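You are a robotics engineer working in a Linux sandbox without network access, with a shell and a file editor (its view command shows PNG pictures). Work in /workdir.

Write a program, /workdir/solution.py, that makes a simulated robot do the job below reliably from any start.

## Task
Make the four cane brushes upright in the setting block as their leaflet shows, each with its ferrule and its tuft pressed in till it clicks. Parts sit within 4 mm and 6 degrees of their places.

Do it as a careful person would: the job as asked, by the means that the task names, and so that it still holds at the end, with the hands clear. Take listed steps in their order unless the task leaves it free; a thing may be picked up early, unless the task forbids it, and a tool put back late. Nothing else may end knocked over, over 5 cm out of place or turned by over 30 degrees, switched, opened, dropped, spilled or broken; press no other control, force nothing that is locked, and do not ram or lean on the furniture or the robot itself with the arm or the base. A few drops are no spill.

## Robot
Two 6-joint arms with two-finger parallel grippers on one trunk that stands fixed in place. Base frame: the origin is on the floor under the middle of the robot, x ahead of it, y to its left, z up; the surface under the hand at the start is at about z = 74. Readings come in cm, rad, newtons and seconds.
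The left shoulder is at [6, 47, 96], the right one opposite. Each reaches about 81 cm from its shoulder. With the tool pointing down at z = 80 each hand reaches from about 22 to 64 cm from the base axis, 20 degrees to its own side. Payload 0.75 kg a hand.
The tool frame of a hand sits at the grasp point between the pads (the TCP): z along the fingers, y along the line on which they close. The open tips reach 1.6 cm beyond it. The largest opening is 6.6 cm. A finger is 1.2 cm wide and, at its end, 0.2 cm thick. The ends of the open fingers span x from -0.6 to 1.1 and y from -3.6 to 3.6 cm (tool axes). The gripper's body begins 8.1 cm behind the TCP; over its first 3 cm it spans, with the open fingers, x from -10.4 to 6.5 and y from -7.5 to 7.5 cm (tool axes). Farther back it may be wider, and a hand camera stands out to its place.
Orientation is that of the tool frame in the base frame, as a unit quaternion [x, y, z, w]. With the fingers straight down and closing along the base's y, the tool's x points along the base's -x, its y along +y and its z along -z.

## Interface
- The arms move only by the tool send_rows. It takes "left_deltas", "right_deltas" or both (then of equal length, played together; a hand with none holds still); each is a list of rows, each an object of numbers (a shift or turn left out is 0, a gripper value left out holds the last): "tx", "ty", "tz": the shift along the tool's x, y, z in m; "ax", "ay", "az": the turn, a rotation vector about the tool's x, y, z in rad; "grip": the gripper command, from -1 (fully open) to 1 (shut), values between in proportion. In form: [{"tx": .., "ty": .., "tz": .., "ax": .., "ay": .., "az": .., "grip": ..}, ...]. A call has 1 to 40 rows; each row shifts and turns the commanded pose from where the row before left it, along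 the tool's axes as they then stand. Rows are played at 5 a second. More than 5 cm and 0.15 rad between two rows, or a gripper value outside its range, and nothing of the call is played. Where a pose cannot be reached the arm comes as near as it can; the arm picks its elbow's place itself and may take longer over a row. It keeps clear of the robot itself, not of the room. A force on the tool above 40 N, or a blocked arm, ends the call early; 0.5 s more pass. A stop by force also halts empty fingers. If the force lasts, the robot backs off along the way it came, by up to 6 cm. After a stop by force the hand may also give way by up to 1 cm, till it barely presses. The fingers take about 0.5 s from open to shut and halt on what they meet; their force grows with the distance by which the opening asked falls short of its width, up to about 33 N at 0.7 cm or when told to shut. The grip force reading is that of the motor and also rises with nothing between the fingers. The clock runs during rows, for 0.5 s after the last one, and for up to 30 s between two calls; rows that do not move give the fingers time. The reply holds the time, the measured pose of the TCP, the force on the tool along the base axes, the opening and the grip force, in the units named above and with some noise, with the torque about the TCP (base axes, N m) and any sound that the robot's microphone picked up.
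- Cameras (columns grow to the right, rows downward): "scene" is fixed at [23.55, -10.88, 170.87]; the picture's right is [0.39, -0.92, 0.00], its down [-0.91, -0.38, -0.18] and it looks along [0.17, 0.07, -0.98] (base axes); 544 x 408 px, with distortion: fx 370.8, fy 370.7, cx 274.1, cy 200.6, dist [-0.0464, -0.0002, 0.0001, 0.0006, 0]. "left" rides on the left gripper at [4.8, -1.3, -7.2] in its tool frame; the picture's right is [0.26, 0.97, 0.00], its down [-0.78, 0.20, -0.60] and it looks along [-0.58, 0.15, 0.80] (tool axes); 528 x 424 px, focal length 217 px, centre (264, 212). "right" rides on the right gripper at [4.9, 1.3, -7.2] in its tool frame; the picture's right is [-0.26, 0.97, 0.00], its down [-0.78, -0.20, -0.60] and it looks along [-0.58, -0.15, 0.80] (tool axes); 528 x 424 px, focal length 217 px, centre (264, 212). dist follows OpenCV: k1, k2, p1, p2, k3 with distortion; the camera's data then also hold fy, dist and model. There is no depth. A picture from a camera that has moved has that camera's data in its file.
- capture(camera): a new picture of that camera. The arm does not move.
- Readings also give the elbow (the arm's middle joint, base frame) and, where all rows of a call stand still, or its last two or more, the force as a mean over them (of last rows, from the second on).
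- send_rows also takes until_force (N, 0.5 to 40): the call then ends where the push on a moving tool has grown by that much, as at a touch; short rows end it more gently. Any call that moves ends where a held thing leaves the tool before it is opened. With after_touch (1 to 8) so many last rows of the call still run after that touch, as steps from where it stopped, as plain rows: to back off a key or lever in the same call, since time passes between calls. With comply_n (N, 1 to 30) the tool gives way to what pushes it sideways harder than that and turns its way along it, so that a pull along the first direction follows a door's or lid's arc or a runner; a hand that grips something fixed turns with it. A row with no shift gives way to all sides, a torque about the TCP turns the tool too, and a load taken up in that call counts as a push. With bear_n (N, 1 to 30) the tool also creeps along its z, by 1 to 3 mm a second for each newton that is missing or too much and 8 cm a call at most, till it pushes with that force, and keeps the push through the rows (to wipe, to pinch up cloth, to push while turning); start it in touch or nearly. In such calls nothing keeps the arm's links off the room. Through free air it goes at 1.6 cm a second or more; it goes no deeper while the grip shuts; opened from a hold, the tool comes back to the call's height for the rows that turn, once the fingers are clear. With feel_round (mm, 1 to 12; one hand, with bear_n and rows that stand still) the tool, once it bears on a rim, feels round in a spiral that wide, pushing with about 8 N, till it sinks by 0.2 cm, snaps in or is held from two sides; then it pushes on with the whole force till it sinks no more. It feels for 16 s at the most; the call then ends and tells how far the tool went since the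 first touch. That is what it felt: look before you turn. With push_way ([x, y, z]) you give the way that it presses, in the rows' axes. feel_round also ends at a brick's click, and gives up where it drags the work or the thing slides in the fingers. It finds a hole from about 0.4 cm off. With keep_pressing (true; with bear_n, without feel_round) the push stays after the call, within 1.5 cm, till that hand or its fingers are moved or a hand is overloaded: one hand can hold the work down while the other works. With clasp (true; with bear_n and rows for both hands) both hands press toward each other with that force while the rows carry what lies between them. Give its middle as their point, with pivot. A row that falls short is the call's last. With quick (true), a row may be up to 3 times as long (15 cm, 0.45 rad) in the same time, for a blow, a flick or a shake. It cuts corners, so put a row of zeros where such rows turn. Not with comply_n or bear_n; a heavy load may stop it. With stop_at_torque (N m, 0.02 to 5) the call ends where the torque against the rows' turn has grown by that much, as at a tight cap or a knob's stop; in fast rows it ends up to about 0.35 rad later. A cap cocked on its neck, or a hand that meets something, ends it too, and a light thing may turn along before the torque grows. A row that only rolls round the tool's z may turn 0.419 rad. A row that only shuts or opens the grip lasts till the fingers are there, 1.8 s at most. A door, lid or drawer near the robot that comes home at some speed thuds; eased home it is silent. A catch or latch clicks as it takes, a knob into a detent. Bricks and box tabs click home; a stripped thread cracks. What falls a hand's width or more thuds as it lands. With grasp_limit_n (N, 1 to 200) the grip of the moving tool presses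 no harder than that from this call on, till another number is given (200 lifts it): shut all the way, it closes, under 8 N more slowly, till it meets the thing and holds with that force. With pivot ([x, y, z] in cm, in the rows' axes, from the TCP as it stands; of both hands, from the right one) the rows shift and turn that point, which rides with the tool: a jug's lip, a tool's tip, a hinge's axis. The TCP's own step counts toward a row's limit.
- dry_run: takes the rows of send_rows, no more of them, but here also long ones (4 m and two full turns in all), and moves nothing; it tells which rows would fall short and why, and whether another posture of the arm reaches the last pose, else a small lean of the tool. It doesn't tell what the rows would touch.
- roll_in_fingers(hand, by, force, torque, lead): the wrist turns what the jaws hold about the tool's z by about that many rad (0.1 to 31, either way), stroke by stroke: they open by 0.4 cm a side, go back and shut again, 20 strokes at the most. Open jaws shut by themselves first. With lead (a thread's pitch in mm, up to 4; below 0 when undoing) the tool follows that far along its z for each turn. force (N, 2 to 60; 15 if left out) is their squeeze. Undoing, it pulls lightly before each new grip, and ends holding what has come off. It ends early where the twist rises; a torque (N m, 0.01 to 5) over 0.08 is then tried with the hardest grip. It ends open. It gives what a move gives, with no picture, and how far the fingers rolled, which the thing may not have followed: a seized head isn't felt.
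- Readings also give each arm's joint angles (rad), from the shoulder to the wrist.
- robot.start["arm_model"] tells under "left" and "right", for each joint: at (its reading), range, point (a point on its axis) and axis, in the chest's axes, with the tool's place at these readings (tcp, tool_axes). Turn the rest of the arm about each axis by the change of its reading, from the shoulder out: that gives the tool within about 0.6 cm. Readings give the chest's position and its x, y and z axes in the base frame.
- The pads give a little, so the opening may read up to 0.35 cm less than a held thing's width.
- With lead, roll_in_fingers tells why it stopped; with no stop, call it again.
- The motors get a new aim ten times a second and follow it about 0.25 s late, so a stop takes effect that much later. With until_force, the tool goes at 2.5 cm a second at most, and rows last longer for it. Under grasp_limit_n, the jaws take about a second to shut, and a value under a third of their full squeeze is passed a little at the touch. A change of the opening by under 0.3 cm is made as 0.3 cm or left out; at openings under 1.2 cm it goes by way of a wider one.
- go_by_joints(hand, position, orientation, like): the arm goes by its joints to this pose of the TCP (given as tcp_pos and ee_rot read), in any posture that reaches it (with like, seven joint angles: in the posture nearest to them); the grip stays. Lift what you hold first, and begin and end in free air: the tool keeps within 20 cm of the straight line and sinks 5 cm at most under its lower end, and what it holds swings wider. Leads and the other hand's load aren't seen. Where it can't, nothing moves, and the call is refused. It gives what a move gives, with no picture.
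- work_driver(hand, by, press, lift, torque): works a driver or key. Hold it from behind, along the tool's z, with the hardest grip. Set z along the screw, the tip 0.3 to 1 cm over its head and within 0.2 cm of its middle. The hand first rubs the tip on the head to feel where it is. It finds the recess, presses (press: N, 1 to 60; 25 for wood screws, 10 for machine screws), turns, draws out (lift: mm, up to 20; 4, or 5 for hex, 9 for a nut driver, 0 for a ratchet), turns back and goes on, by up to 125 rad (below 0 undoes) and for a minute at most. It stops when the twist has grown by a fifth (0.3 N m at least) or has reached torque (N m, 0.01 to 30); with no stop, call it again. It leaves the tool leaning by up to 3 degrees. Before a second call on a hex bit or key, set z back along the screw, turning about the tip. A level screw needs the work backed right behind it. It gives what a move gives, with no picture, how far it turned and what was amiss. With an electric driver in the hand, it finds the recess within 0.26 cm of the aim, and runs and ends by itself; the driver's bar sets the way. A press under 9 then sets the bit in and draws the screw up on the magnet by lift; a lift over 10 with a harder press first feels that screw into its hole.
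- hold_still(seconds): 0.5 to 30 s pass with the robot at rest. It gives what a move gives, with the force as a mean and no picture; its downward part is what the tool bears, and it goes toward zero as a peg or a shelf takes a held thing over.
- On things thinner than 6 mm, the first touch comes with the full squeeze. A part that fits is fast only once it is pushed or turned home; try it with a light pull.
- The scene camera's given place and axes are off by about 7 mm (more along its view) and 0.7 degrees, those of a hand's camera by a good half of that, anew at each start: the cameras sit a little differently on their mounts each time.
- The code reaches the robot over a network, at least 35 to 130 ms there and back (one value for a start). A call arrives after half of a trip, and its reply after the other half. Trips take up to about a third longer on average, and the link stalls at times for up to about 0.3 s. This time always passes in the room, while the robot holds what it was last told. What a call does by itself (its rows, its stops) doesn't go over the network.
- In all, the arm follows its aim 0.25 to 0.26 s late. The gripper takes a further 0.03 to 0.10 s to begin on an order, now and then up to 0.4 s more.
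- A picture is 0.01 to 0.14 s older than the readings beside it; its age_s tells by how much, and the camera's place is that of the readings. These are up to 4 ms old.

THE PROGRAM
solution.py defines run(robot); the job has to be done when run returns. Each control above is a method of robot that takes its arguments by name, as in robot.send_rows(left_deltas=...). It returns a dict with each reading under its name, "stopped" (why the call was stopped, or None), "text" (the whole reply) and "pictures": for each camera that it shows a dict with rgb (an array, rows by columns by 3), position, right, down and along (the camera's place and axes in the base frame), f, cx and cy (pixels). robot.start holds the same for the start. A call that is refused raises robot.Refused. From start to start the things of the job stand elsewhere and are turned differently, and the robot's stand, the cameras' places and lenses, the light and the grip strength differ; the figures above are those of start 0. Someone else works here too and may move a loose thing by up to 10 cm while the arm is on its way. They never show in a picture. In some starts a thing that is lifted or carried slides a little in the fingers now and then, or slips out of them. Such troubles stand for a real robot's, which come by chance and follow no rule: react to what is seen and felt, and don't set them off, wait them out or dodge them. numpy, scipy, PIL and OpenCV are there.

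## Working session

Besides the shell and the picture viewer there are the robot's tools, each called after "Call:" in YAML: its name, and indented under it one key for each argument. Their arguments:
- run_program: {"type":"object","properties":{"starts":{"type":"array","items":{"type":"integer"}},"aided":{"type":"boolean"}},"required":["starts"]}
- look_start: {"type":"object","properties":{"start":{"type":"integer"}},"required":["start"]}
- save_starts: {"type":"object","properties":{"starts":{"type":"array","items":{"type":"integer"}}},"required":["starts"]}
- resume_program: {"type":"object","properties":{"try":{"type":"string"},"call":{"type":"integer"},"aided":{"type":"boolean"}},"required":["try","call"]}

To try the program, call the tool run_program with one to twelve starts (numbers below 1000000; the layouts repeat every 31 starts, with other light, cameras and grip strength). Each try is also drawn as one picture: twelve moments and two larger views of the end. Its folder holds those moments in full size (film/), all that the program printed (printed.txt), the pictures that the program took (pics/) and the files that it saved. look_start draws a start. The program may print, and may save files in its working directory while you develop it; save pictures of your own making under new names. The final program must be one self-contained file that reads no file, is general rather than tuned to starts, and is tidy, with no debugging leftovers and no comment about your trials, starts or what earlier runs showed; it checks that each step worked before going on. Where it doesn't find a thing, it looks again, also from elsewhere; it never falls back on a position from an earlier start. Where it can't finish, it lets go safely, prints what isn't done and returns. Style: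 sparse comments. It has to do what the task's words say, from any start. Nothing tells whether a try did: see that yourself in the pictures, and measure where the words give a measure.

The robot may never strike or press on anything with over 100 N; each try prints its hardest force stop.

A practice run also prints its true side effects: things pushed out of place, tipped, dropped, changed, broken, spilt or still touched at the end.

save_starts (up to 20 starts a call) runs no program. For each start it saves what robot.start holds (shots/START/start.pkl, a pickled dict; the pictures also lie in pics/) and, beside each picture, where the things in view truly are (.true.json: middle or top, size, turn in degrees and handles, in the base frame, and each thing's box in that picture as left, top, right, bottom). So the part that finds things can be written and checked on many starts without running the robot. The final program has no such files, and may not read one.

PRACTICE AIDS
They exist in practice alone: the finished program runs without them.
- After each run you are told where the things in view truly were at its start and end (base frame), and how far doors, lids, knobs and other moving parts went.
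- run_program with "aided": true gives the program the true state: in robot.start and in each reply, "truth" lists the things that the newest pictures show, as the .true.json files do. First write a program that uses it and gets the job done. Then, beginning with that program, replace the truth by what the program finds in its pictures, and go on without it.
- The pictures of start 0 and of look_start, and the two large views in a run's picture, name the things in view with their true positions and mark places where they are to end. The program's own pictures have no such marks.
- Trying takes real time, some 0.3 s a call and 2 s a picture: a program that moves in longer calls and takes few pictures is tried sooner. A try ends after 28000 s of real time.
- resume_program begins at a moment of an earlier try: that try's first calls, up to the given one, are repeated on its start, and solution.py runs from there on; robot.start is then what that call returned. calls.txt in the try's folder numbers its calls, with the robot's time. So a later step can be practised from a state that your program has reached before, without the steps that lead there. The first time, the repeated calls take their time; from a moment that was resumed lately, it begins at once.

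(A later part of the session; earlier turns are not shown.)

Call:
run_program:
  starts: [3,9,19,10,13,4,6,8]
  aided: true

```text
start 3: the program ran to its end; ended at 260 s after 174 calls; force stops 0; side effects: none; picture: runs/028_start3/film.png
truly, at the start (base frame, cm): red-bound cane middle [48.9, 14.6, 75.5], turned -143.0 degrees; copper ferrule middle [52.4, -1.0, 74.9], turned -54.0 degrees; blue-bound cane middle [41.5, 9.1, 75.5], turned -143.0 degrees; copper ferrule middle [53.5, -11.1, 74.9], turned -127.0 degrees; black-bound cane middle [52.6, 17.3, 75.5], turned -143.0 degrees; copper ferrule middle [44.4, -12.3, 74.9], turned -88.0 degrees; white-bound cane middle [45.2, 11.8, 75.5], turned -143.0 degrees; copper ferrule middle [42.6, -6.1, 74.9], turned -118.0 degrees; flax tuft middle [61.8, -34.2, 79.0], turned -111.0 degrees; iris leaf tuft middle [52.1, -30.5, 79.0], turned -111.0 degrees; pine needle tuft middle [66.6, -36.1, 79.0], turned -111.0 degrees; coconut fibre tuft middle [56.9, -32.3, 79.0], turned -111.0 degrees; tuft holder middle [59.4, -33.3, 75.1], turned -111.0 degrees; black thumb nut middle [45.2, -46.1, 74.8], turned -90.0 degrees; black thumb nut middle [45.2, -51.5, 74.8], turned -90.0 degrees; black thumb nut middle [50.8, -51.5, 74.8], turned -90.0 degrees
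truly, at the end (base frame, cm): red-bound cane middle [48.9, 14.6, 75.5], turned -143.0 degrees; copper ferrule middle [52.4, -1.0, 74.9], turned -54.0 degrees; blue-bound cane middle [41.5, 9.1, 75.5], turned -143.0 degrees; black-bound cane middle [60.7, -11.0, 79.7], turned -122.0 degrees; white-bound cane middle [45.2, 11.8, 75.5], turned -143.0 degrees; copper ferrule middle [60.7, -11.0, 83.9], turned -157.0 degrees; flax tuft middle [61.8, -34.2, 79.0], turned -111.0 degrees; iris leaf tuft middle [52.1, -30.5, 79.0], turned -111.0 degrees; pine needle tuft middle [66.6, -36.1, 79.0], turned -111.0 degrees; coconut fibre tuft middle [56.9, -32.3, 79.0], turned -111.0 degrees; cane brush leaflet middle [78.6, 0.8, 87.3], turned -84.0 degrees; tuft holder middle [59.4, -33.3, 75.1], turned -111.0 degrees; cane rest middle [46.8, 13.1, 74.6], turned -53.0 degrees; black thumb nut middle [50.8, -46.1, 74.8], turned -90.0 degrees; black thumb nut middle [45.2, -46.1, 74.8], turned -90.0 degrees; black thumb nut middle [50.8, -51.5, 74.8], turned -90.0 degrees
CRASH ValueError('matmul: Input operand 1 does not have enough dimensions (has 0, gufunc core with signature (n?,k),(k,m?)->(n?,m?) requires 1)')

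start 9: the program ran to its end; ended at 385 s after 250 calls; force stops 0; side effects: tuft coir is still touched; picture: runs/028_start9/film.png
truly, at the start (base frame, cm): red-bound cane middle [52.6, 15.4, 75.5], turned 158.0 degrees; copper ferrule middle [53.5, -0.1, 74.9], turned -82.0 degrees; blue-bound cane middle [44.1, 19.0, 75.5], turned 158.0 degrees; copper ferrule middle [50.4, -6.7, 74.9], turned -111.0 degrees; black-bound cane middle [56.8, 13.7, 75.5], turned 158.0 degrees; copper ferrule middle [53.5, -16.8, 74.9], turned -91.0 degrees; white-bound cane middle [48.4, 17.2, 75.5], turned 158.0 degrees; copper ferrule middle [47.2, -13.7, 74.9], turned -94.0 degrees; flax tuft middle [57.0, -30.0, 79.0], turned -94.0 degrees; iris leaf tuft middle [46.7, -29.2, 79.0], turned -94.0 degrees; pine needle tuft middle [62.2, -30.3, 79.0], turned -94.0 degrees; coconut fibre tuft middle [51.8, -29.6, 79.0], turned -94.0 degrees; cane rest middle [50.3, 16.4, 74.6], turned -113.0 degrees; tuft holder middle [54.4, -29.8, 75.1], turned -94.0 degrees; black thumb nut middle [45.2, -46.1, 74.8], turned -90.0 degrees; black thumb nut middle [50.8, -46.1, 74.8], turned -90.0 degrees
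truly, at the end (base frame, cm): red-bound cane middle [52.5, 15.5, 75.6], turned 158.0 degrees; copper ferrule middle [53.5, -0.1, 74.9], turned -82.0 degrees; blue-bound cane middle [44.0, 19.1, 75.6], turned 158.0 degrees; copper ferrule middle [50.4, -6.7, 74.9], turned -111.0 degrees; black-bound cane middle [56.8, 13.7, 75.6], turned 158.0 degrees; copper ferrule middle [54.2, -11.3, 74.9], turned -97.0 degrees; white-bound cane middle [60.7, -17.0, 79.7], turned -116.0 degrees; copper ferrule middle [60.7, -17.0, 83.9], turned -126.0 degrees; flax tuft middle [56.9, -30.0, 79.0], turned -94.0 degrees; iris leaf tuft middle [46.5, -29.2, 79.0], turned -94.0 degrees; pine needle tuft middle [62.1, -30.3, 79.0], turned -94.0 degrees; coconut fibre tuft middle [60.3, -18.7, 94.4], turned -173.0 degrees; tuft holder middle [54.3, -29.8, 75.1], turned -94.0 degrees; cane brush leaflet middle [78.7, -11.8, 87.3], turned -94.0 degrees; cane rest middle [50.2, 16.5, 74.6], turned -113.0 degrees; black thumb nut middle [50.8, -46.1, 74.8], turned -90.0 degrees
CRASH Trouble('the socket for the coconut tuft is not to be seen')

start 19: the program ran to its end; ended at 296 s after 188 calls; force stops 0; side effects: tuft flax is still touched; picture: runs/028_start19/film.png
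truly, at the start (base frame, cm): red-bound cane middle [54.4, 16.3, 75.5], turned -178.0 degrees; copper ferrule middle [47.0, 5.5, 74.9], turned -94.0 degrees; blue-bound cane middle [45.2, 16.1, 75.5], turned -178.0 degrees; copper ferrule middle [51.3, -3.5, 74.9], turned -79.0 degrees; black-bound cane middle [59.0, 16.5, 75.5], turned -178.0 degrees; copper ferrule middle [46.8, -2.1, 74.9], turned -79.0 degrees; white-bound cane middle [49.8, 16.2, 75.5], turned -178.0 degrees; copper ferrule middle [53.5, -11.2, 74.9], turned -128.0 degrees; flax tuft middle [55.2, -31.7, 79.0], turned -121.0 degrees; iris leaf tuft middle [46.2, -26.4, 79.0], turned -121.0 degrees; pine needle tuft middle [59.6, -34.4, 79.0], turned -121.0 degrees; coconut fibre tuft middle [50.7, -29.0, 79.0], turned -121.0 degrees; tuft holder middle [52.9, -30.4, 75.1], turned -121.0 degrees; black thumb nut middle [45.2, -46.1, 74.8], turned -90.0 degrees; black thumb nut middle [50.8, -46.1, 74.8], turned -90.0 degrees; cane rest middle [51.9, 16.3, 74.6], turned -88.0 degrees
truly, at the end (base frame, cm): red-bound cane middle [60.7, 1.0, 79.7], turned -161.0 degrees; copper ferrule middle [47.0, 5.5, 74.9], turned -94.0 degrees; blue-bound cane middle [45.2, 16.1, 75.6], turned -177.0 degrees; copper ferrule middle [51.3, -3.5, 74.9], turned -79.0 degrees; black-bound cane middle [59.0, 16.5, 75.6], turned -177.0 degrees; copper ferrule middle [60.7, 1.1, 83.9], turned -81.0 degrees; white-bound cane middle [49.8, 16.2, 75.6], turned -177.0 degrees; copper ferrule middle [53.5, -11.2, 74.9], turned -128.0 degrees; flax tuft middle [60.9, -0.2, 94.1], turned -160.0 degrees; iris leaf tuft middle [46.1, -26.3, 79.0], turned -121.0 degrees; pine needle tuft middle [59.5, -34.3, 79.0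], turned -121.0 degrees; coconut fibre tuft middle [50.6, -29.0, 79.0], turned -121.0 degrees; cane rest middle [51.9, 16.3, 74.6], turned -88.0 degrees; cane brush leaflet middle [82.7, -20.6, 87.3], turned -85.0 degrees; tuft holder middle [52.8, -30.3, 75.1], turned -121.0 degrees
CRASH Trouble('the socket for the flax tuft is not to be seen')

start 10: the program ran to its end; ended at 416 s after 274 calls; force stops 0; side effects: none; picture: runs/028_start10/film.png
truly, at the start (base frame, cm): red-bound cane middle [55.1, 15.7, 75.5], turned -144.0 degrees; copper ferrule middle [49.1, 1.3, 74.9], turned -123.0 degrees; blue-bound cane middle [47.5, 10.5, 75.5], turned -144.0 degrees; copper ferrule middle [44.9, -6.8, 74.9], turned -97.0 degrees; black-bound cane middle [58.9, 18.3, 75.5], turned -144.0 degrees; copper ferrule middle [49.7, -3.0, 74.9], turned -95.0 degrees; white-bound cane middle [51.3, 13.1, 75.5], turned -144.0 degrees; copper ferrule middle [44.9, -11.9, 74.9], turned -105.0 degrees; flax tuft middle [46.8, -29.9, 79.0], turned -102.0 degrees; iris leaf tuft middle [36.6, -27.7, 79.0], turned -102.0 degrees; pine needle tuft middle [51.8, -31.0, 79.0], turned -102.0 degrees; coconut fibre tuft middle [41.7, -28.8, 79.0], turned -102.0 degrees; tuft holder middle [44.2, -29.4, 75.1], turned -102.0 degrees; cane rest middle [53.0, 14.3, 74.6], turned -55.0 degrees; black thumb nut middle [45.2, -46.1, 74.8], turned -90.0 degrees
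truly, at the end (base frame, cm): red-bound cane middle [60.7, 1.0, 79.7], turned -136.0 degrees; copper ferrule middle [49.1, 1.3, 74.9], turned -123.0 degrees; blue-bound cane middle [47.5, 10.5, 75.5], turned -144.0 degrees; black-bound cane middle [58.9, 18.3, 75.5], turned -144.0 degrees; white-bound cane middle [51.3, 13.1, 75.5], turned -144.0 degrees; copper ferrule middle [60.7, 1.1, 83.9], turned -93.0 degrees; flax tuft middle [60.7, 1.0, 87.7], turned -167.0 degrees; iris leaf tuft middle [36.4, -27.7, 79.0], turned -102.0 degrees; pine needle tuft middle [51.6, -31.0, 79.0], turned -102.0 degrees; coconut fibre tuft middle [41.5, -28.8, 79.0], turned -102.0 degrees; cane rest middle [53.0, 14.3, 74.6], turned -55.0 degrees; cane brush leaflet middle [81.9, -0.4, 87.3], turned -87.0 degrees; tuft holder middle [44.0, -29.3, 75.1], turned -102.0 degrees

start 13: the program ran to its end; ended at 447 s after 321 calls; force stops 0; side effects: tuft iris is still touched; picture: runs/028_start13/film.png
truly, at the start (base frame, cm): red-bound cane middle [56.1, 20.3, 75.5], turned -160.0 degrees; copper ferrule middle [54.0, -7.1, 74.9], turned -60.0 degrees; blue-bound cane middle [47.4, 17.3, 75.5], turned -160.0 degrees; copper ferrule middle [45.8, 1.0, 74.9], turned -89.0 degrees; black-bound cane middle [60.5, 21.8, 75.5], turned -160.0 degrees; copper ferrule middle [46.6, -4.0, 74.9], turned -122.0 degrees; white-bound cane middle [51.8, 18.8, 75.5], turned -160.0 degrees; copper ferrule middle [46.1, -12.3, 74.9], turned -81.0 degrees; flax tuft middle [55.6, -25.2, 79.0], turned -88.0 degrees; iris leaf tuft middle [45.2, -25.6, 79.0], turned -88.0 degrees; pine needle tuft middle [60.8, -25.1, 79.0], turned -88.0 degrees; coconut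 fibre tuft middle [50.4, -25.4, 79.0], turned -88.0 degrees; tuft holder middle [53.0, -25.3, 75.1], turned -88.0 degrees; cane rest middle [53.7, 19.5, 74.6], turned -71.0 degrees; black thumb nut middle [45.2, -46.1, 74.8], turned -90.0 degrees
truly, at the end (base frame, cm): red-bound cane middle [56.1, 20.3, 75.5], turned -160.0 degrees; blue-bound cane middle [60.7, -5.0, 79.7], turned -146.0 degrees; copper ferrule middle [60.7, -5.0, 83.9], turned -83.0 degrees; black-bound cane middle [60.4, 21.8, 75.5], turned -160.0 degrees; white-bound cane middle [51.7, 18.8, 75.5], turned -160.0 degrees; flax tuft middle [55.6, -25.1, 79.0], turned -89.0 degrees; iris leaf tuft middle [60.5, -6.0, 91.4], turned -115.0 degrees; pine needle tuft middle [60.8, -25.1, 79.0], turned -89.0 degrees; coconut fibre tuft middle [50.4, -25.2, 79.0], turned -89.0 degrees; cane brush leaflet middle [77.9, -11.0, 87.3], turned -90.0 degrees; cane rest middle [53.7, 19.5, 74.6], turned -71.0 degrees; tuft holder middle [53.0, -25.2, 75.1], turned -89.0 degrees; black thumb nut middle [50.8, -46.1, 74.8], turned -90.0 degrees
CRASH Trouble('the right hand does not get to its place')

start 4: the program ran to its end; ended at 441 s after 319 calls; force stops 0; side effects: none; picture: runs/028_start4/film.png
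truly, at the start (base frame, cm): red-bound cane middle [53.6, 15.1, 75.5], turned 176.0 degrees; copper ferrule middle [43.3, -4.4, 74.9], turned -77.0 degrees; blue-bound cane middle [44.4, 15.8, 75.5], turned 176.0 degrees; copper ferrule middle [51.9, -11.6, 74.9], turned -111.0 degrees; black-bound cane middle [58.2, 14.7, 75.5], turned 176.0 degrees; copper ferrule middle [48.4, -7.5, 74.9], turned -87.0 degrees; white-bound cane middle [49.0, 15.4, 75.5], turned 176.0 degrees; copper ferrule middle [42.4, -11.8, 74.9], turned -110.0 degrees; flax tuft middle [51.4, -26.5, 79.0], turned -107.0 degrees; iris leaf tuft middle [41.4, -23.5, 79.0], turned -107.0 degrees; pine needle tuft middle [56.4, -28.0, 79.0], turned -107.0 degrees; coconut fibre tuft middle [46.4, -25.0, 79.0], turned -107.0 degrees; tuft holder middle [48.9, -25.7, 75.1], turned -107.0 degrees; black thumb nut middle [45.2, -46.1, 74.8], turned -90.0 degrees; black thumb nut middle [50.8, -46.1, 74.8], turned -90.0 degrees; cane rest middle [51.1, 15.3, 74.6], turned -95.0 degrees
truly, at the end (base frame, cm): red-bound cane middle [53.5, 15.1, 75.5], turned 176.0 degrees; copper ferrule middle [43.3, -4.4, 74.9], turned -77.0 degrees; blue-bound cane middle [44.3, 15.8, 75.5], turned 176.0 degrees; copper ferrule middle [51.9, -11.6, 74.9], turned -111.0 degrees; black-bound cane middle [60.7, -11.0, 79.7], turned -129.0 degrees; copper ferrule middle [48.4, -7.5, 74.9], turned -87.0 degrees; white-bound cane middle [48.9, 15.4, 75.5], turned 176.0 degrees; copper ferrule middle [60.7, -11.0, 83.9], turned -124.0 degrees; flax tuft middle [51.4, -26.5, 79.0], turned -107.0 degrees; iris leaf tuft middle [41.4, -23.5, 79.0], turned -107.0 degrees; pine needle tuft middle [56.4, -28.0,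 79.0], turned -107.0 degrees; coconut fibre tuft middle [46.4, -25.0, 79.0], turned -107.0 degrees; tuft holder middle [48.9, -25.7, 75.1], turned -107.0 degrees; black thumb nut middle [50.8, -46.1, 74.8], turned -90.0 degrees; black thumb nut middle [45.2, -46.1, 74.8], turned -90.0 degrees; black thumb nut middle [50.8, -51.5, 74.8], turned -90.0 degrees
CRASH Trouble('the pine tuft is not where it was')

start 6: the program ran to its end; ended at 337 s after 208 calls; force stops 0; side effects: tuft coir is still touched; picture: runs/028_start6/film.png
truly, at the start (base frame, cm): red-bound cane middle [57.0, 19.3, 75.5], turned -173.0 degrees; copper ferrule middle [52.1, 3.7, 74.9], turned -123.0 degrees; blue-bound cane middle [47.9, 18.3, 75.5], turned -173.0 degrees; copper ferrule middle [50.6, -3.1, 74.9], turned -70.0 degrees; black-bound cane middle [61.6, 19.9, 75.5], turned -173.0 degrees; copper ferrule middle [43.5, -11.9, 74.9], turned -94.0 degrees; white-bound cane middle [52.4, 18.8, 75.5], turned -173.0 degrees; copper ferrule middle [44.2, -3.4, 74.9], turned -84.0 degrees; flax tuft middle [44.8, -26.5, 79.0], turned -110.0 degrees; iris leaf tuft middle [35.1, -22.9, 79.0], turned -110.0 degrees; pine needle tuft middle [49.7, -28.3, 79.0], turned -110.0 degrees; coconut fibre tuft middle [39.9, -24.7, 79.0], turned -110.0 degrees; cane rest middle [54.5, 19.1, 74.6], turned -83.0 degrees; tuft holder middle [42.4, -25.6, 75.1], turned -110.0 degrees
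truly, at the end (base frame, cm): red-bound cane middle [56.9, 19.4, 75.6], turned -172.0 degrees; copper ferrule middle [52.1, 3.7, 74.9], turned -123.0 degrees; blue-bound cane middle [47.8, 18.3, 75.6], turned -172.0 degrees; copper ferrule middle [50.6, -3.1, 74.9], turned -70.0 degrees; black-bound cane middle [61.5, 19.9, 75.6], turned -172.0 degrees; copper ferrule middle [60.7, -17.0, 83.9], turned -55.0 degrees; white-bound cane middle [60.7, -17.0, 79.7], turned -158.0 degrees; copper ferrule middle [44.2, -3.4, 74.9], turned -84.0 degrees; flax tuft middle [44.8, -26.5, 79.0], turned -110.0 degrees; iris leaf tuft middle [35.1, -22.9, 79.0], turned -110.0 degrees; pine needle tuft middle [49.7, -28.4, 79.0], turned -110.0 degrees; coconut fibre tuft middle [45.1, -3.6, 112.9], turned -160.0 degrees; cane brush leaflet middle [82.2, -7.8, 87.3], turned -96.0 degrees; tuft holder middle [42.4, -25.6, 75.1], turned -110.0 degrees; cane rest middle [54.4, 19.1, 74.6], turned -83.0 degrees; black thumb nut middle [50.8, -46.1, 74.8], turned -90.0 degrees
CRASH Trouble('the socket for the coconut tuft is not to be seen')

start 8: the program ran to its end; ended at 311 s after 217 calls; force stops 0; side effects: none; picture: runs/028_start8/film.png
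truly, at the start (base frame, cm): red-bound cane middle [50.2, 13.9, 75.5], turned 158.0 degrees; copper ferrule middle [45.5, 3.1, 74.9], turned -62.0 degrees; blue-bound cane middle [41.7, 17.6, 75.5], turned 158.0 degrees; copper ferrule middle [45.0, -1.0, 74.9], turned -60.0 degrees; black-bound cane middle [54.4, 12.1, 75.5], turned 158.0 degrees; copper ferrule middle [52.1, -10.4, 74.9], turned -114.0 degrees; white-bound cane middle [45.9, 15.8, 75.5], turned 158.0 degrees; copper ferrule middle [45.1, -8.4, 74.9], turned -54.0 degrees; flax tuft middle [65.2, -35.9, 79.0], turned -111.0 degrees; iris leaf tuft middle [55.5, -32.1, 79.0], turned -111.0 degrees; pine needle tuft middle [70.1, -37.7, 79.0], turned -111.0 degrees; coconut fibre tuft middle [60.4, -34.0, 79.0], turned -111.0 degrees; cane rest middle [47.8, 14.9, 74.6], turned -113.0 degrees
truly, at the end (base frame, cm): red-bound cane middle [60.7, 1.0, 79.7], turned -114.0 degrees; copper ferrule middle [45.5, 3.1, 74.9], turned -62.0 degrees; blue-bound cane middle [41.7, 17.6, 75.6], turned 158.0 degrees; copper ferrule middle [60.7, 1.0, 83.9], turned -52.0 degrees; black-bound cane middle [54.4, 12.1, 75.6], turned 158.0 degrees; copper ferrule middle [52.1, -10.4, 74.9], turned -114.0 degrees; white-bound cane middle [45.9, 15.8, 75.6], turned 158.0 degrees; flax tuft middle [65.2, -35.9, 79.0], turned -111.0 degrees; iris leaf tuft middle [55.5, -32.1, 79.0], turned -111.0 degrees; pine needle tuft middle [70.1, -37.7, 79.0], turned -111.0 degrees; coconut fibre tuft middle [60.4, -34.0, 79.0], turned -111.0 degrees; cane rest middle [47.8, 14.9, 74.6], turned -113.0 degrees; cane brush leaflet middle [80.7, -3.0, 87.3], turned -94.0 degrees; tuft holder middle [62.8, -34.9, 75.1],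 turned -111.0 degrees; peg holder middle [51.7, 65.2, 75.6], turned -90.0 degrees
CRASH ValueError('matmul: Input operand 1 does not have enough dimensions (has 0, gufunc core with signature (n?,k),(k,m?)->(n?,m?) requires 1)')
```

```bash
cd /workdir; for s in 3 9 19 10 13 4 6 8; do echo S$s; grep -E "ENTRY|TEXT|pick " runs/028_start$s/dbg.txt | cut -c8-150 | sed 's/\[ *-*0\. *-*0\. *-*0\. *\]//'; done; grep -A22 "ENTRY tuft" runs/028_start10/dbg.txt | tail -22 | cut -c8-150
```

```text
S3
#90 ENTRY cane 0  2,0,3/2 7,3,10/12 25,4,6/17 33,1,17/31 D 0.73 4.3  <[60.8, -11.0, 81.2] -124 1> <[60.8, -11.0, 81.2] -124 1>
#106 pick 55 24.492616580833396 [ 1.03  0.75  1.88  0.99 -0.62 -0.55]
#160 ENTRY ferrule 32  -1,-4,-5/-6 1,2,0/-8 2,-1,5/-4 -2,11,3/-2 0,-5,18/14 2,-6,-18/-6 4,1,-7/-14 D 0.97 2.9  <[60.5, -10.6, 84.9
S9
#91 ENTRY cane 0  5,14,24/21 2,14,21/13 13,16,47/47 21,14,74/48 D 0.16 4.5  <[60.8, -16.9, 81.8] -119 1> <[60.8, -16.9, 81.8] -119
#110 ENTRY cane 0  15,14,25/23 8,11,20/10 12,12,38/39 23,13,71/54 D 0.19 4.0  <[60.8, -16.9, 81.8] -118 0> <[60.8, -16.9, 81.8] -1
#129 ENTRY cane 0 [ 0.12 -0.    0.  ] 6,3,2/1 24,15,34/32 37,22,62/48 41,23,92/48 D -0.03 4.1  <[61.2, -16.8, 81.9] -118 1> <[61.2, -16.8, 81.9
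#148 ENTRY cane 0 [-0.12  0.   -0.  ] 6,9,6/3 7,9,1/2 9,8,9/9 22,10,29/35 D 0.61 5.2  <[60.8, -16.9, 81.3] -118 0> <[60.8, -16.9, 81.3] -118 0>
#164 pick 55 7.564996322282599 [ 0.9   0.75  1.88  1.16 -0.65 -0.61]
#206 ENTRY ferrule 32  -1,-7,-9/-12 10,-13,4/-10 -7,-10,11/-1 15,15,0/-5 2,4,9/1 -4,-1,5/5 4,0,-11/-7 D 1.01 2.6  <[60.8, -16.7, 8
#219 pick 65 79.5649963222826 [-0.02  0.84  1.72 -1.73 -1.13  0.63]
S19
#90 ENTRY cane 0  1,8,8/8 7,7,18/26 0,2,6/12 6,4,13/25 D 0.76 4.0  <[60.6, 1.0, 81.2] -160 1> <[60.6, 1.0, 81.2] -160 1>
#105 pick 55 16.153282890382446 [ 1.02  0.89  1.53  1.46 -0.6  -0.92]
#146 ENTRY ferrule 32  0,-3,-3/-3 -4,1,6/1 7,1,3/4 0,6,7/9 0,5,3/9 -6,10,9/16 4,9,34/43 D 0.56 2.5  <[60.5, 1.2, 85.0] -80 1> <[60.7,
#161 pick 65 56.15328289038246 [-0.02  0.77  1.91 -1.23 -0.94  0.48]
S10
#102 ENTRY cane 0  -3,-10,-7/-6 3,-1,3/-1 5,5,10/8 3,4,-16/-6 D 1.07 4.6  <[60.6, 1.0, 80.9] -137 1> <[60.6, 1.0, 80.9] -137 1>
#114 pick 55 7.620812448528893 [ 0.97  0.75  1.89  1.28 -0.72 -0.6 ]
#155 ENTRY ferrule 32  2,-2,-12/-11 -1,1,5/-5 2,-1,0/-4 -1,3,-3/-8 8,-2,5/-4 1,0,16/11 -1,0,9/15 D 0.80 3.0  <[60.6, 1.2, 84.8] -96 2
#170 pick 60 79.6208124485289 [-0.03  0.7   1.98 -1.67 -1.06  0.53]
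#225 ENTRY tuft 20  2,6,3/4 13,15,29/34 19,26,42/56 15,19,64/63 -5,14,98/58 D -0.14 3.0  <[60.9, 1.1, 89.0] -166 1> <[60.7, 1.0, 79.7
#257 ENTRY tuft 20  -1,-5,5/6 0,-4,-3/3 4,7,3/6 3,7,23/28 4,2,14/16 D 0.71 3.2  <[60.9, 0.9, 88.3] -166 1> <[60.8, 1.0, 79.7] -134 1>
#264 TEXT send_rows ['heard: snap']
S13
#101 ENTRY cane 0  -3,12,1/0 3,13,15/15 11,15,43/51 15,16,72/52 D 0.17 6.4  <[60.7, -4.9, 81.8] -150 1> <[60.7, -4.9, 81.8] -150 1>
#120 ENTRY cane 0  6,10,16/15 7,14,19/22 13,17,45/49 19,19,78/56 D 0.11 5.9  <[60.7, -4.8, 81.9] -150 2> <[60.7, -4.8, 81.9] -150 2>
#139 ENTRY cane 0 [0.12 0.03 0.  ] 8,12,21/21 2,6,14/11 9,9,43/52 10,9,72/52 D 0.18 6.2  <[60.8, -4.9, 81.8] -150 1> <[60.8, -4.9, 81.8] -150 1
#171 ENTRY cane 0 [-0.12 -0.03 -0.  ] -6,-2,4/4 13,6,18/22 26,2,31/37 22,0,30/22 D 0.59 3.7  <[60.6, -5.0, 81.4] -150 1> <[60.6, -5.0, 81.4] -1
#188 pick 45 8.16881064779001 [ 1.08  0.98  1.21 -1.07  0.72  1.64]
#229 ENTRY ferrule 32  4,-3,4/3 -11,2,0/3 9,0,9/11 7,3,-8/3 10,7,8/13 -7,9,14/29 0,-2,30/38 D 0.59 2.1  <[60.6, -4.7, 85.1] -83 2> <[
#245 pick 60 8.16881064779001 [ 0.73  0.6   2.31  0.65 -0.85 -0.19]
S4
#92 ENTRY cane 0  13,7,29/27 13,10,44/32 9,8,48/26 12,9,77/51 D 0.12 6.3  <[60.7, -10.9, 81.8] -132 2> <[60.7, -10.9, 81.8] -132 2
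#111 ENTRY cane 0  -1,6,6/4 11,18,22/25 18,17,52/51 21,16,82/51 D 0.07 4.6  <[60.8, -10.8, 81.9] -132 2> <[60.8, -10.8, 81.9] -132
#130 ENTRY cane 0 [ 0.12 -0.    0.  ] 7,0,7/5 21,2,24/27 28,8,50/48 31,10,81/52 D 0.09 5.7  <[61.0, -10.9, 81.9] -133 2> <[61.0, -10.9, 81.9] -
#174 ENTRY cane 0 [-0.12  0.   -0.  ] 0,5,5/4 13,15,27/29 15,8,37/32 16,6,66/50 D 0.24 5.5  <[60.6, -10.9, 81.8] -132 1> <[60.6, -10.9, 81.8] -
#194 ENTRY cane 0  0,5,0/0 4,8,18/16 6,7,44/48 7,7,74/52 D 0.15 5.1  <[60.7, -11.0, 81.8] -132 1> <[60.7, -11.0, 81.8] -132 1>
#213 ENTRY cane 0 [ 0.24 -0.    0.  ] 9,2,9/8 21,11,21/27 29,19,51/51 30,20,81/50 D 0.08 3.1  <[61.2, -10.8, 81.9] -132 1> <[61.2, -10.8, 81.9]
#232 ENTRY cane 0 [-0.24  0.   -0.  ] 2,-2,1/0 6,2,12/11 12,2,3/13 13,-3,-7/3 D 0.97 3.3  <[60.6, -11.0, 81.0] -133 1> <[60.6, -11.0, 81.0] -13
#248 pick 55 -0.8318057298395524 [ 1.06  0.76  1.85  1.49 -0.78 -0.66]
#291 ENTRY ferrule 32  -4,3,1/0 7,5,5/3 -1,-9,10/12 13,5,-3/6 -3,0,-5/0 3,-6,1/-1 3,-2,-2/-5 D 0.92 2.6  <[60.8, -10.7, 84.8] -125
#306 pick 65 71.16819427016044 [ 0.03  0.88  1.62 -1.6  -1.01  0.74]
S6
#90 ENTRY cane 0  12,2,5/2 23,14,24/23 33,15,55/50 37,16,86/50 D 0.03 4.9  <[60.9, -16.8, 81.9] -169 1> <[60.9, -16.8, 81.9] -169 
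#109 ENTRY cane 0  -11,-14,-11/-13 0,-7,-10/-25 -1,-7,0/-26 1,0,-12/-39 D 1.03 2.6  <[60.6, -16.9, 81.0] -167 1> <[60.6, -16.9, 81
#122 pick 35 -32.46050310878393 [ 0.99  0.83  1.42 -0.74  0.99  1.96]
#163 ENTRY ferrule 32  4,-3,12/11 -9,0,0/10 7,-3,-11/-2 4,7,15/12 8,1,5/17 -4,0,-12/5 -11,4,-5/0 D 0.95 1.8  <[60.5, -16.7, 84.7] -54
#177 pick 65 71.53949689121606 [ 0.16  0.66  2.32 -1.17 -1.08  0.13]
#203 TEXT send_rows ["right hand out of reach, approached as far as the arm can: row 21 (row 21: the arm can't take that pose from this posture
#205 TEXT send_rows ['right hand out of reach, approached as far as the arm can: row 36 (row 36: joint 4 at its end (1 is at the shoulder); sho
#206 TEXT send_rows ['right hand out of reach, approached as far as the arm can: row 2 (row 2: joint 4 at its end (1 is at the shoulder); short
S8
#100 ENTRY cane 0  19,30,35/35 26,37,72/56 23,37,98/54 19,31,115/43 D -0.25 2.6  <[60.9, 1.2, 82.1] -114 1> <[60.9, 1.2, 82.1] -114 1
#143 ENTRY cane 0  -4,0,1/2 -12,10,-16/-12 -7,8,-4/-14 4,17,28/15 D 0.61 3.4  <[60.8, 1.0, 81.3] -115 0> <[60.8, 1.0, 81.3] -115 0>
#159 pick 55 15.786321502331939 [ 1.09  0.91  1.5   1.45 -0.62 -1.  ]
#201 ENTRY ferrule 32  5,1,11/13 9,-4,-3/10 -7,-2,-5/6 10,-5,6/14 10,-5,12/27 -4,5,-13/12 9,4,22/35 D 0.68 2.3  <[60.7, 1.3, 84.8] -5
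#246   block left sup 0.66 n 157 [-0.04 -0.26  0.01] [ 0.01 -0.01  0.01]
#246   beside 0.71 0.54 n 46 slide 0.32 [-0.05  0.03 -0.14] ERR two [-0.05 -0.05  0.01] tilt [60.47  0.81 87.11]/[  4.8 -20.   69.4]
#246   cone 2.2 miss [-0.01  0.15 -0.12] rot [ 0.7 -0.3  0.4] [  2. -11. -20.   8.   3. -12.] [-0.03 -0.29  1.  ]
#247   cone 1.2 miss [ 0.07 -0.05 -0.11] rot [ 0.7 -0.2  0.3] [  3. -14. -17.   5.   2. -10.] 
#249   held flax tuft 0 [0.57 0.54 0.55] [0.59 0.76] [2.68 0.05 2.34] [60.38  0.94 85.81]/[  3.3 -20.4  69.3] <[61.0, -0.5, 89.8] -177 21>

#257 ENTRY tuft 20 [0. 0. 0.] -1,-5,5/6 0,-4,-3/3 4,7,3/6 3,7,23/28 4,2,14/16 D 0.71 3.2  <[60.9, 0.9, 88.3] -166 1> <[60.8, 1.0, 79.7] -134 1>
#258   sink [ 0.09 -0.07 -1.05] lag 0.06 [-5.6, -8.1, 4.2]
#259   sink [ 0.12  0.05 -1.07] lag 0.39 [-1.5, -1.9, 5.0]
#260   sink [ 0.17  0.06 -1.15] lag 0.67 [-3.4, -3.8, 4.4]
#261   press 3 [ 0.16  0.1  -1.21] [-8.3, -10.2, 7.9] [-0.1  0.1 -0.3]
#262   press 6 [ 0.18  0.15 -1.23] [2.0, 2.2, 11.6] [-0.1 -0.2 -0. ]
#263   press 9 [ 0.2   0.14 -1.29] [-1.4, -1.3, 14.4] [-0.  -0.3 -0.2]
#264 TEXT send_rows ['heard: snap']
#264   press 12 [ 0.19  0.14 -1.41] [-6.6, -8.9, 18.1] [-0.2 -0.2 -0.1]
#265   press 15 [ 0.19  0.04 -1.48] [-8.7, -10.1, 22.0] [-0.2 -0.  -0.4]
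#266   press 18 [ 0.14  0.01 -1.93] [-6.2, -8.4, 23.1] [-0.1  0.2 -0.5]
#267   press 21 [ 0.14  0.01 -1.96] [-6.8, -8.7, 25.6] [-0.1  0.2 -0.6]
#268   press 24 [ 0.11  0.06 -1.96] [-5.4, -6.1, 29.3] [-0.4  0.2 -0.2]
#269   press 27 [ 0.12  0.05 -1.98] [-3.5, -3.5, 34.7] [-0.1  0.3 -0.4]
#270 pressed  <[60.8, 1.0, 87.6] -167 1> <[60.8, 1.0, 79.7] -136 1>
#274 done flax tuft  <[60.7, 1.0, 87.7] -167 0> <[60.7, 1.0, 79.7] -136 0>
```

```bash
cd /workdir; ls; wc -l src/*.py dev/*.py; cat build.sh; cat src/a_geom.py
```

```text
__pycache__
build.sh
dev
old
pics
runs
shots
solution.py
src
start0
v
    89 src/a_geom.py
   386 src/b_vision.py
   271 src/c_arm.py
    70 src/d_find.py
   143 src/e_plan.py
   276 src/f_job.py
    35 dev/aided.py
    43 dev/base0.py
    35 dev/blk.py
    38 dev/blk2.py
    15 dev/cal.py
    26 dev/cal2.py
     7 dev/collect.py
     9 dev/conv007.py
    65 dev/core1.py
    82 dev/dbg.py
    24 dev/det.py
     4 dev/ed.py
    80 dev/exp1.py
    63 dev/exp2.py
    17 dev/exp3.py
    26 dev/fing.py
    49 dev/fing2.py
    19 dev/geo.py
    19 dev/heldset.py
    28 dev/kin.py
     5 dev/lags.py
    10 dev/leaf.py
    25 dev/lib.py
    19 dev/mont.py
    13 dev/mount.py
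    10 dev/multi.py
    13 dev/offline.py
    32 dev/paint.py
    10 dev/prof.py
    44 dev/quant.py
    21 dev/rect.py
    17 dev/show.py
   107 dev/vis0.py
     5 dev/x1.py
    20 dev/x2.py
    52 dev/x3.py
  2322 total
#!/bin/bash
cd /workdir; cat src/*.py "$@" dev/dbg.py > solution.py; python3 -m py_compile solution.py
import copy
import functools
import itertools

import cv2
import numpy as np
from scipy.optimize import nnls
from scipy.spatial import cKDTree
from scipy.spatial.transform import Rotation

# Lengths are in cm. Poses are 4 x 4 matrices. A part's axis points from its foot to its top.
UP = np.array([0.0, 0.0, 1.0])
TABLE = 74.0
BLOCK_TOP = TABLE + 2.8
HOLES = (9.0, 3.0, -3.0, -9.0)


class Trouble(Exception):
    """A step did not work out."""


def unit(v):
    v = np.asarray(v, float)
    return v / (np.linalg.norm(v, axis=-1, keepdims=True) + 1e-12)


def norm(v):
    return float(np.linalg.norm(v))


def rot(v):
    return cv2.Rodrigues(np.asarray(v, float))[0]


def rotvec(R):
    return Rotation.from_matrix(R[:3, :3]).as_rotvec()


def pose(R=None, p=(0, 0, 0)):
    T = np.eye(4)
    if R is not None:
        T[:3, :3] = R
    T[:3, 3] = p
    return T


def inv(T):
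    return pose(T[:3, :3].T, -T[:3, :3].T @ T[:3, 3])


def carry(T, points):
    return np.asarray(points, float) @ T[:3, :3].T + T[:3, 3]


def shifted(T, d):
    return pose(T[:3, :3], T[:3, 3] + d)


def heading(yaw):
    return np.array([np.cos(np.radians(yaw)), np.sin(np.radians(yaw)), 0.0])


def bearing(v):
    return float(np.degrees(np.arctan2(v[1], v[0])))


def pointing(yaw, pitch):
    """Tool axes with level jaws, the fingers tipped by pitch from straight down toward yaw."""
    return rot(UP * np.radians(yaw)) @ rot([0, -np.radians(pitch), 0]) @ np.diag([-1.0, 1.0, -1.0])


def turn_onto(a, b):
    n = np.cross(a, b)
    return rot(unit(n) * np.arctan2(norm(n), a @ b))


def upright(foot, axis=UP):
    return pose(turn_onto(UP, unit(axis)), foot)


def lean(T):
    return float(np.degrees(np.arccos(np.clip(T[2, 2], -1, 1))))


def placing(R, point, at):
    """The tool pose with axes R that has this point of the tool at the given place."""
    return pose(R, at - R @ point)
```

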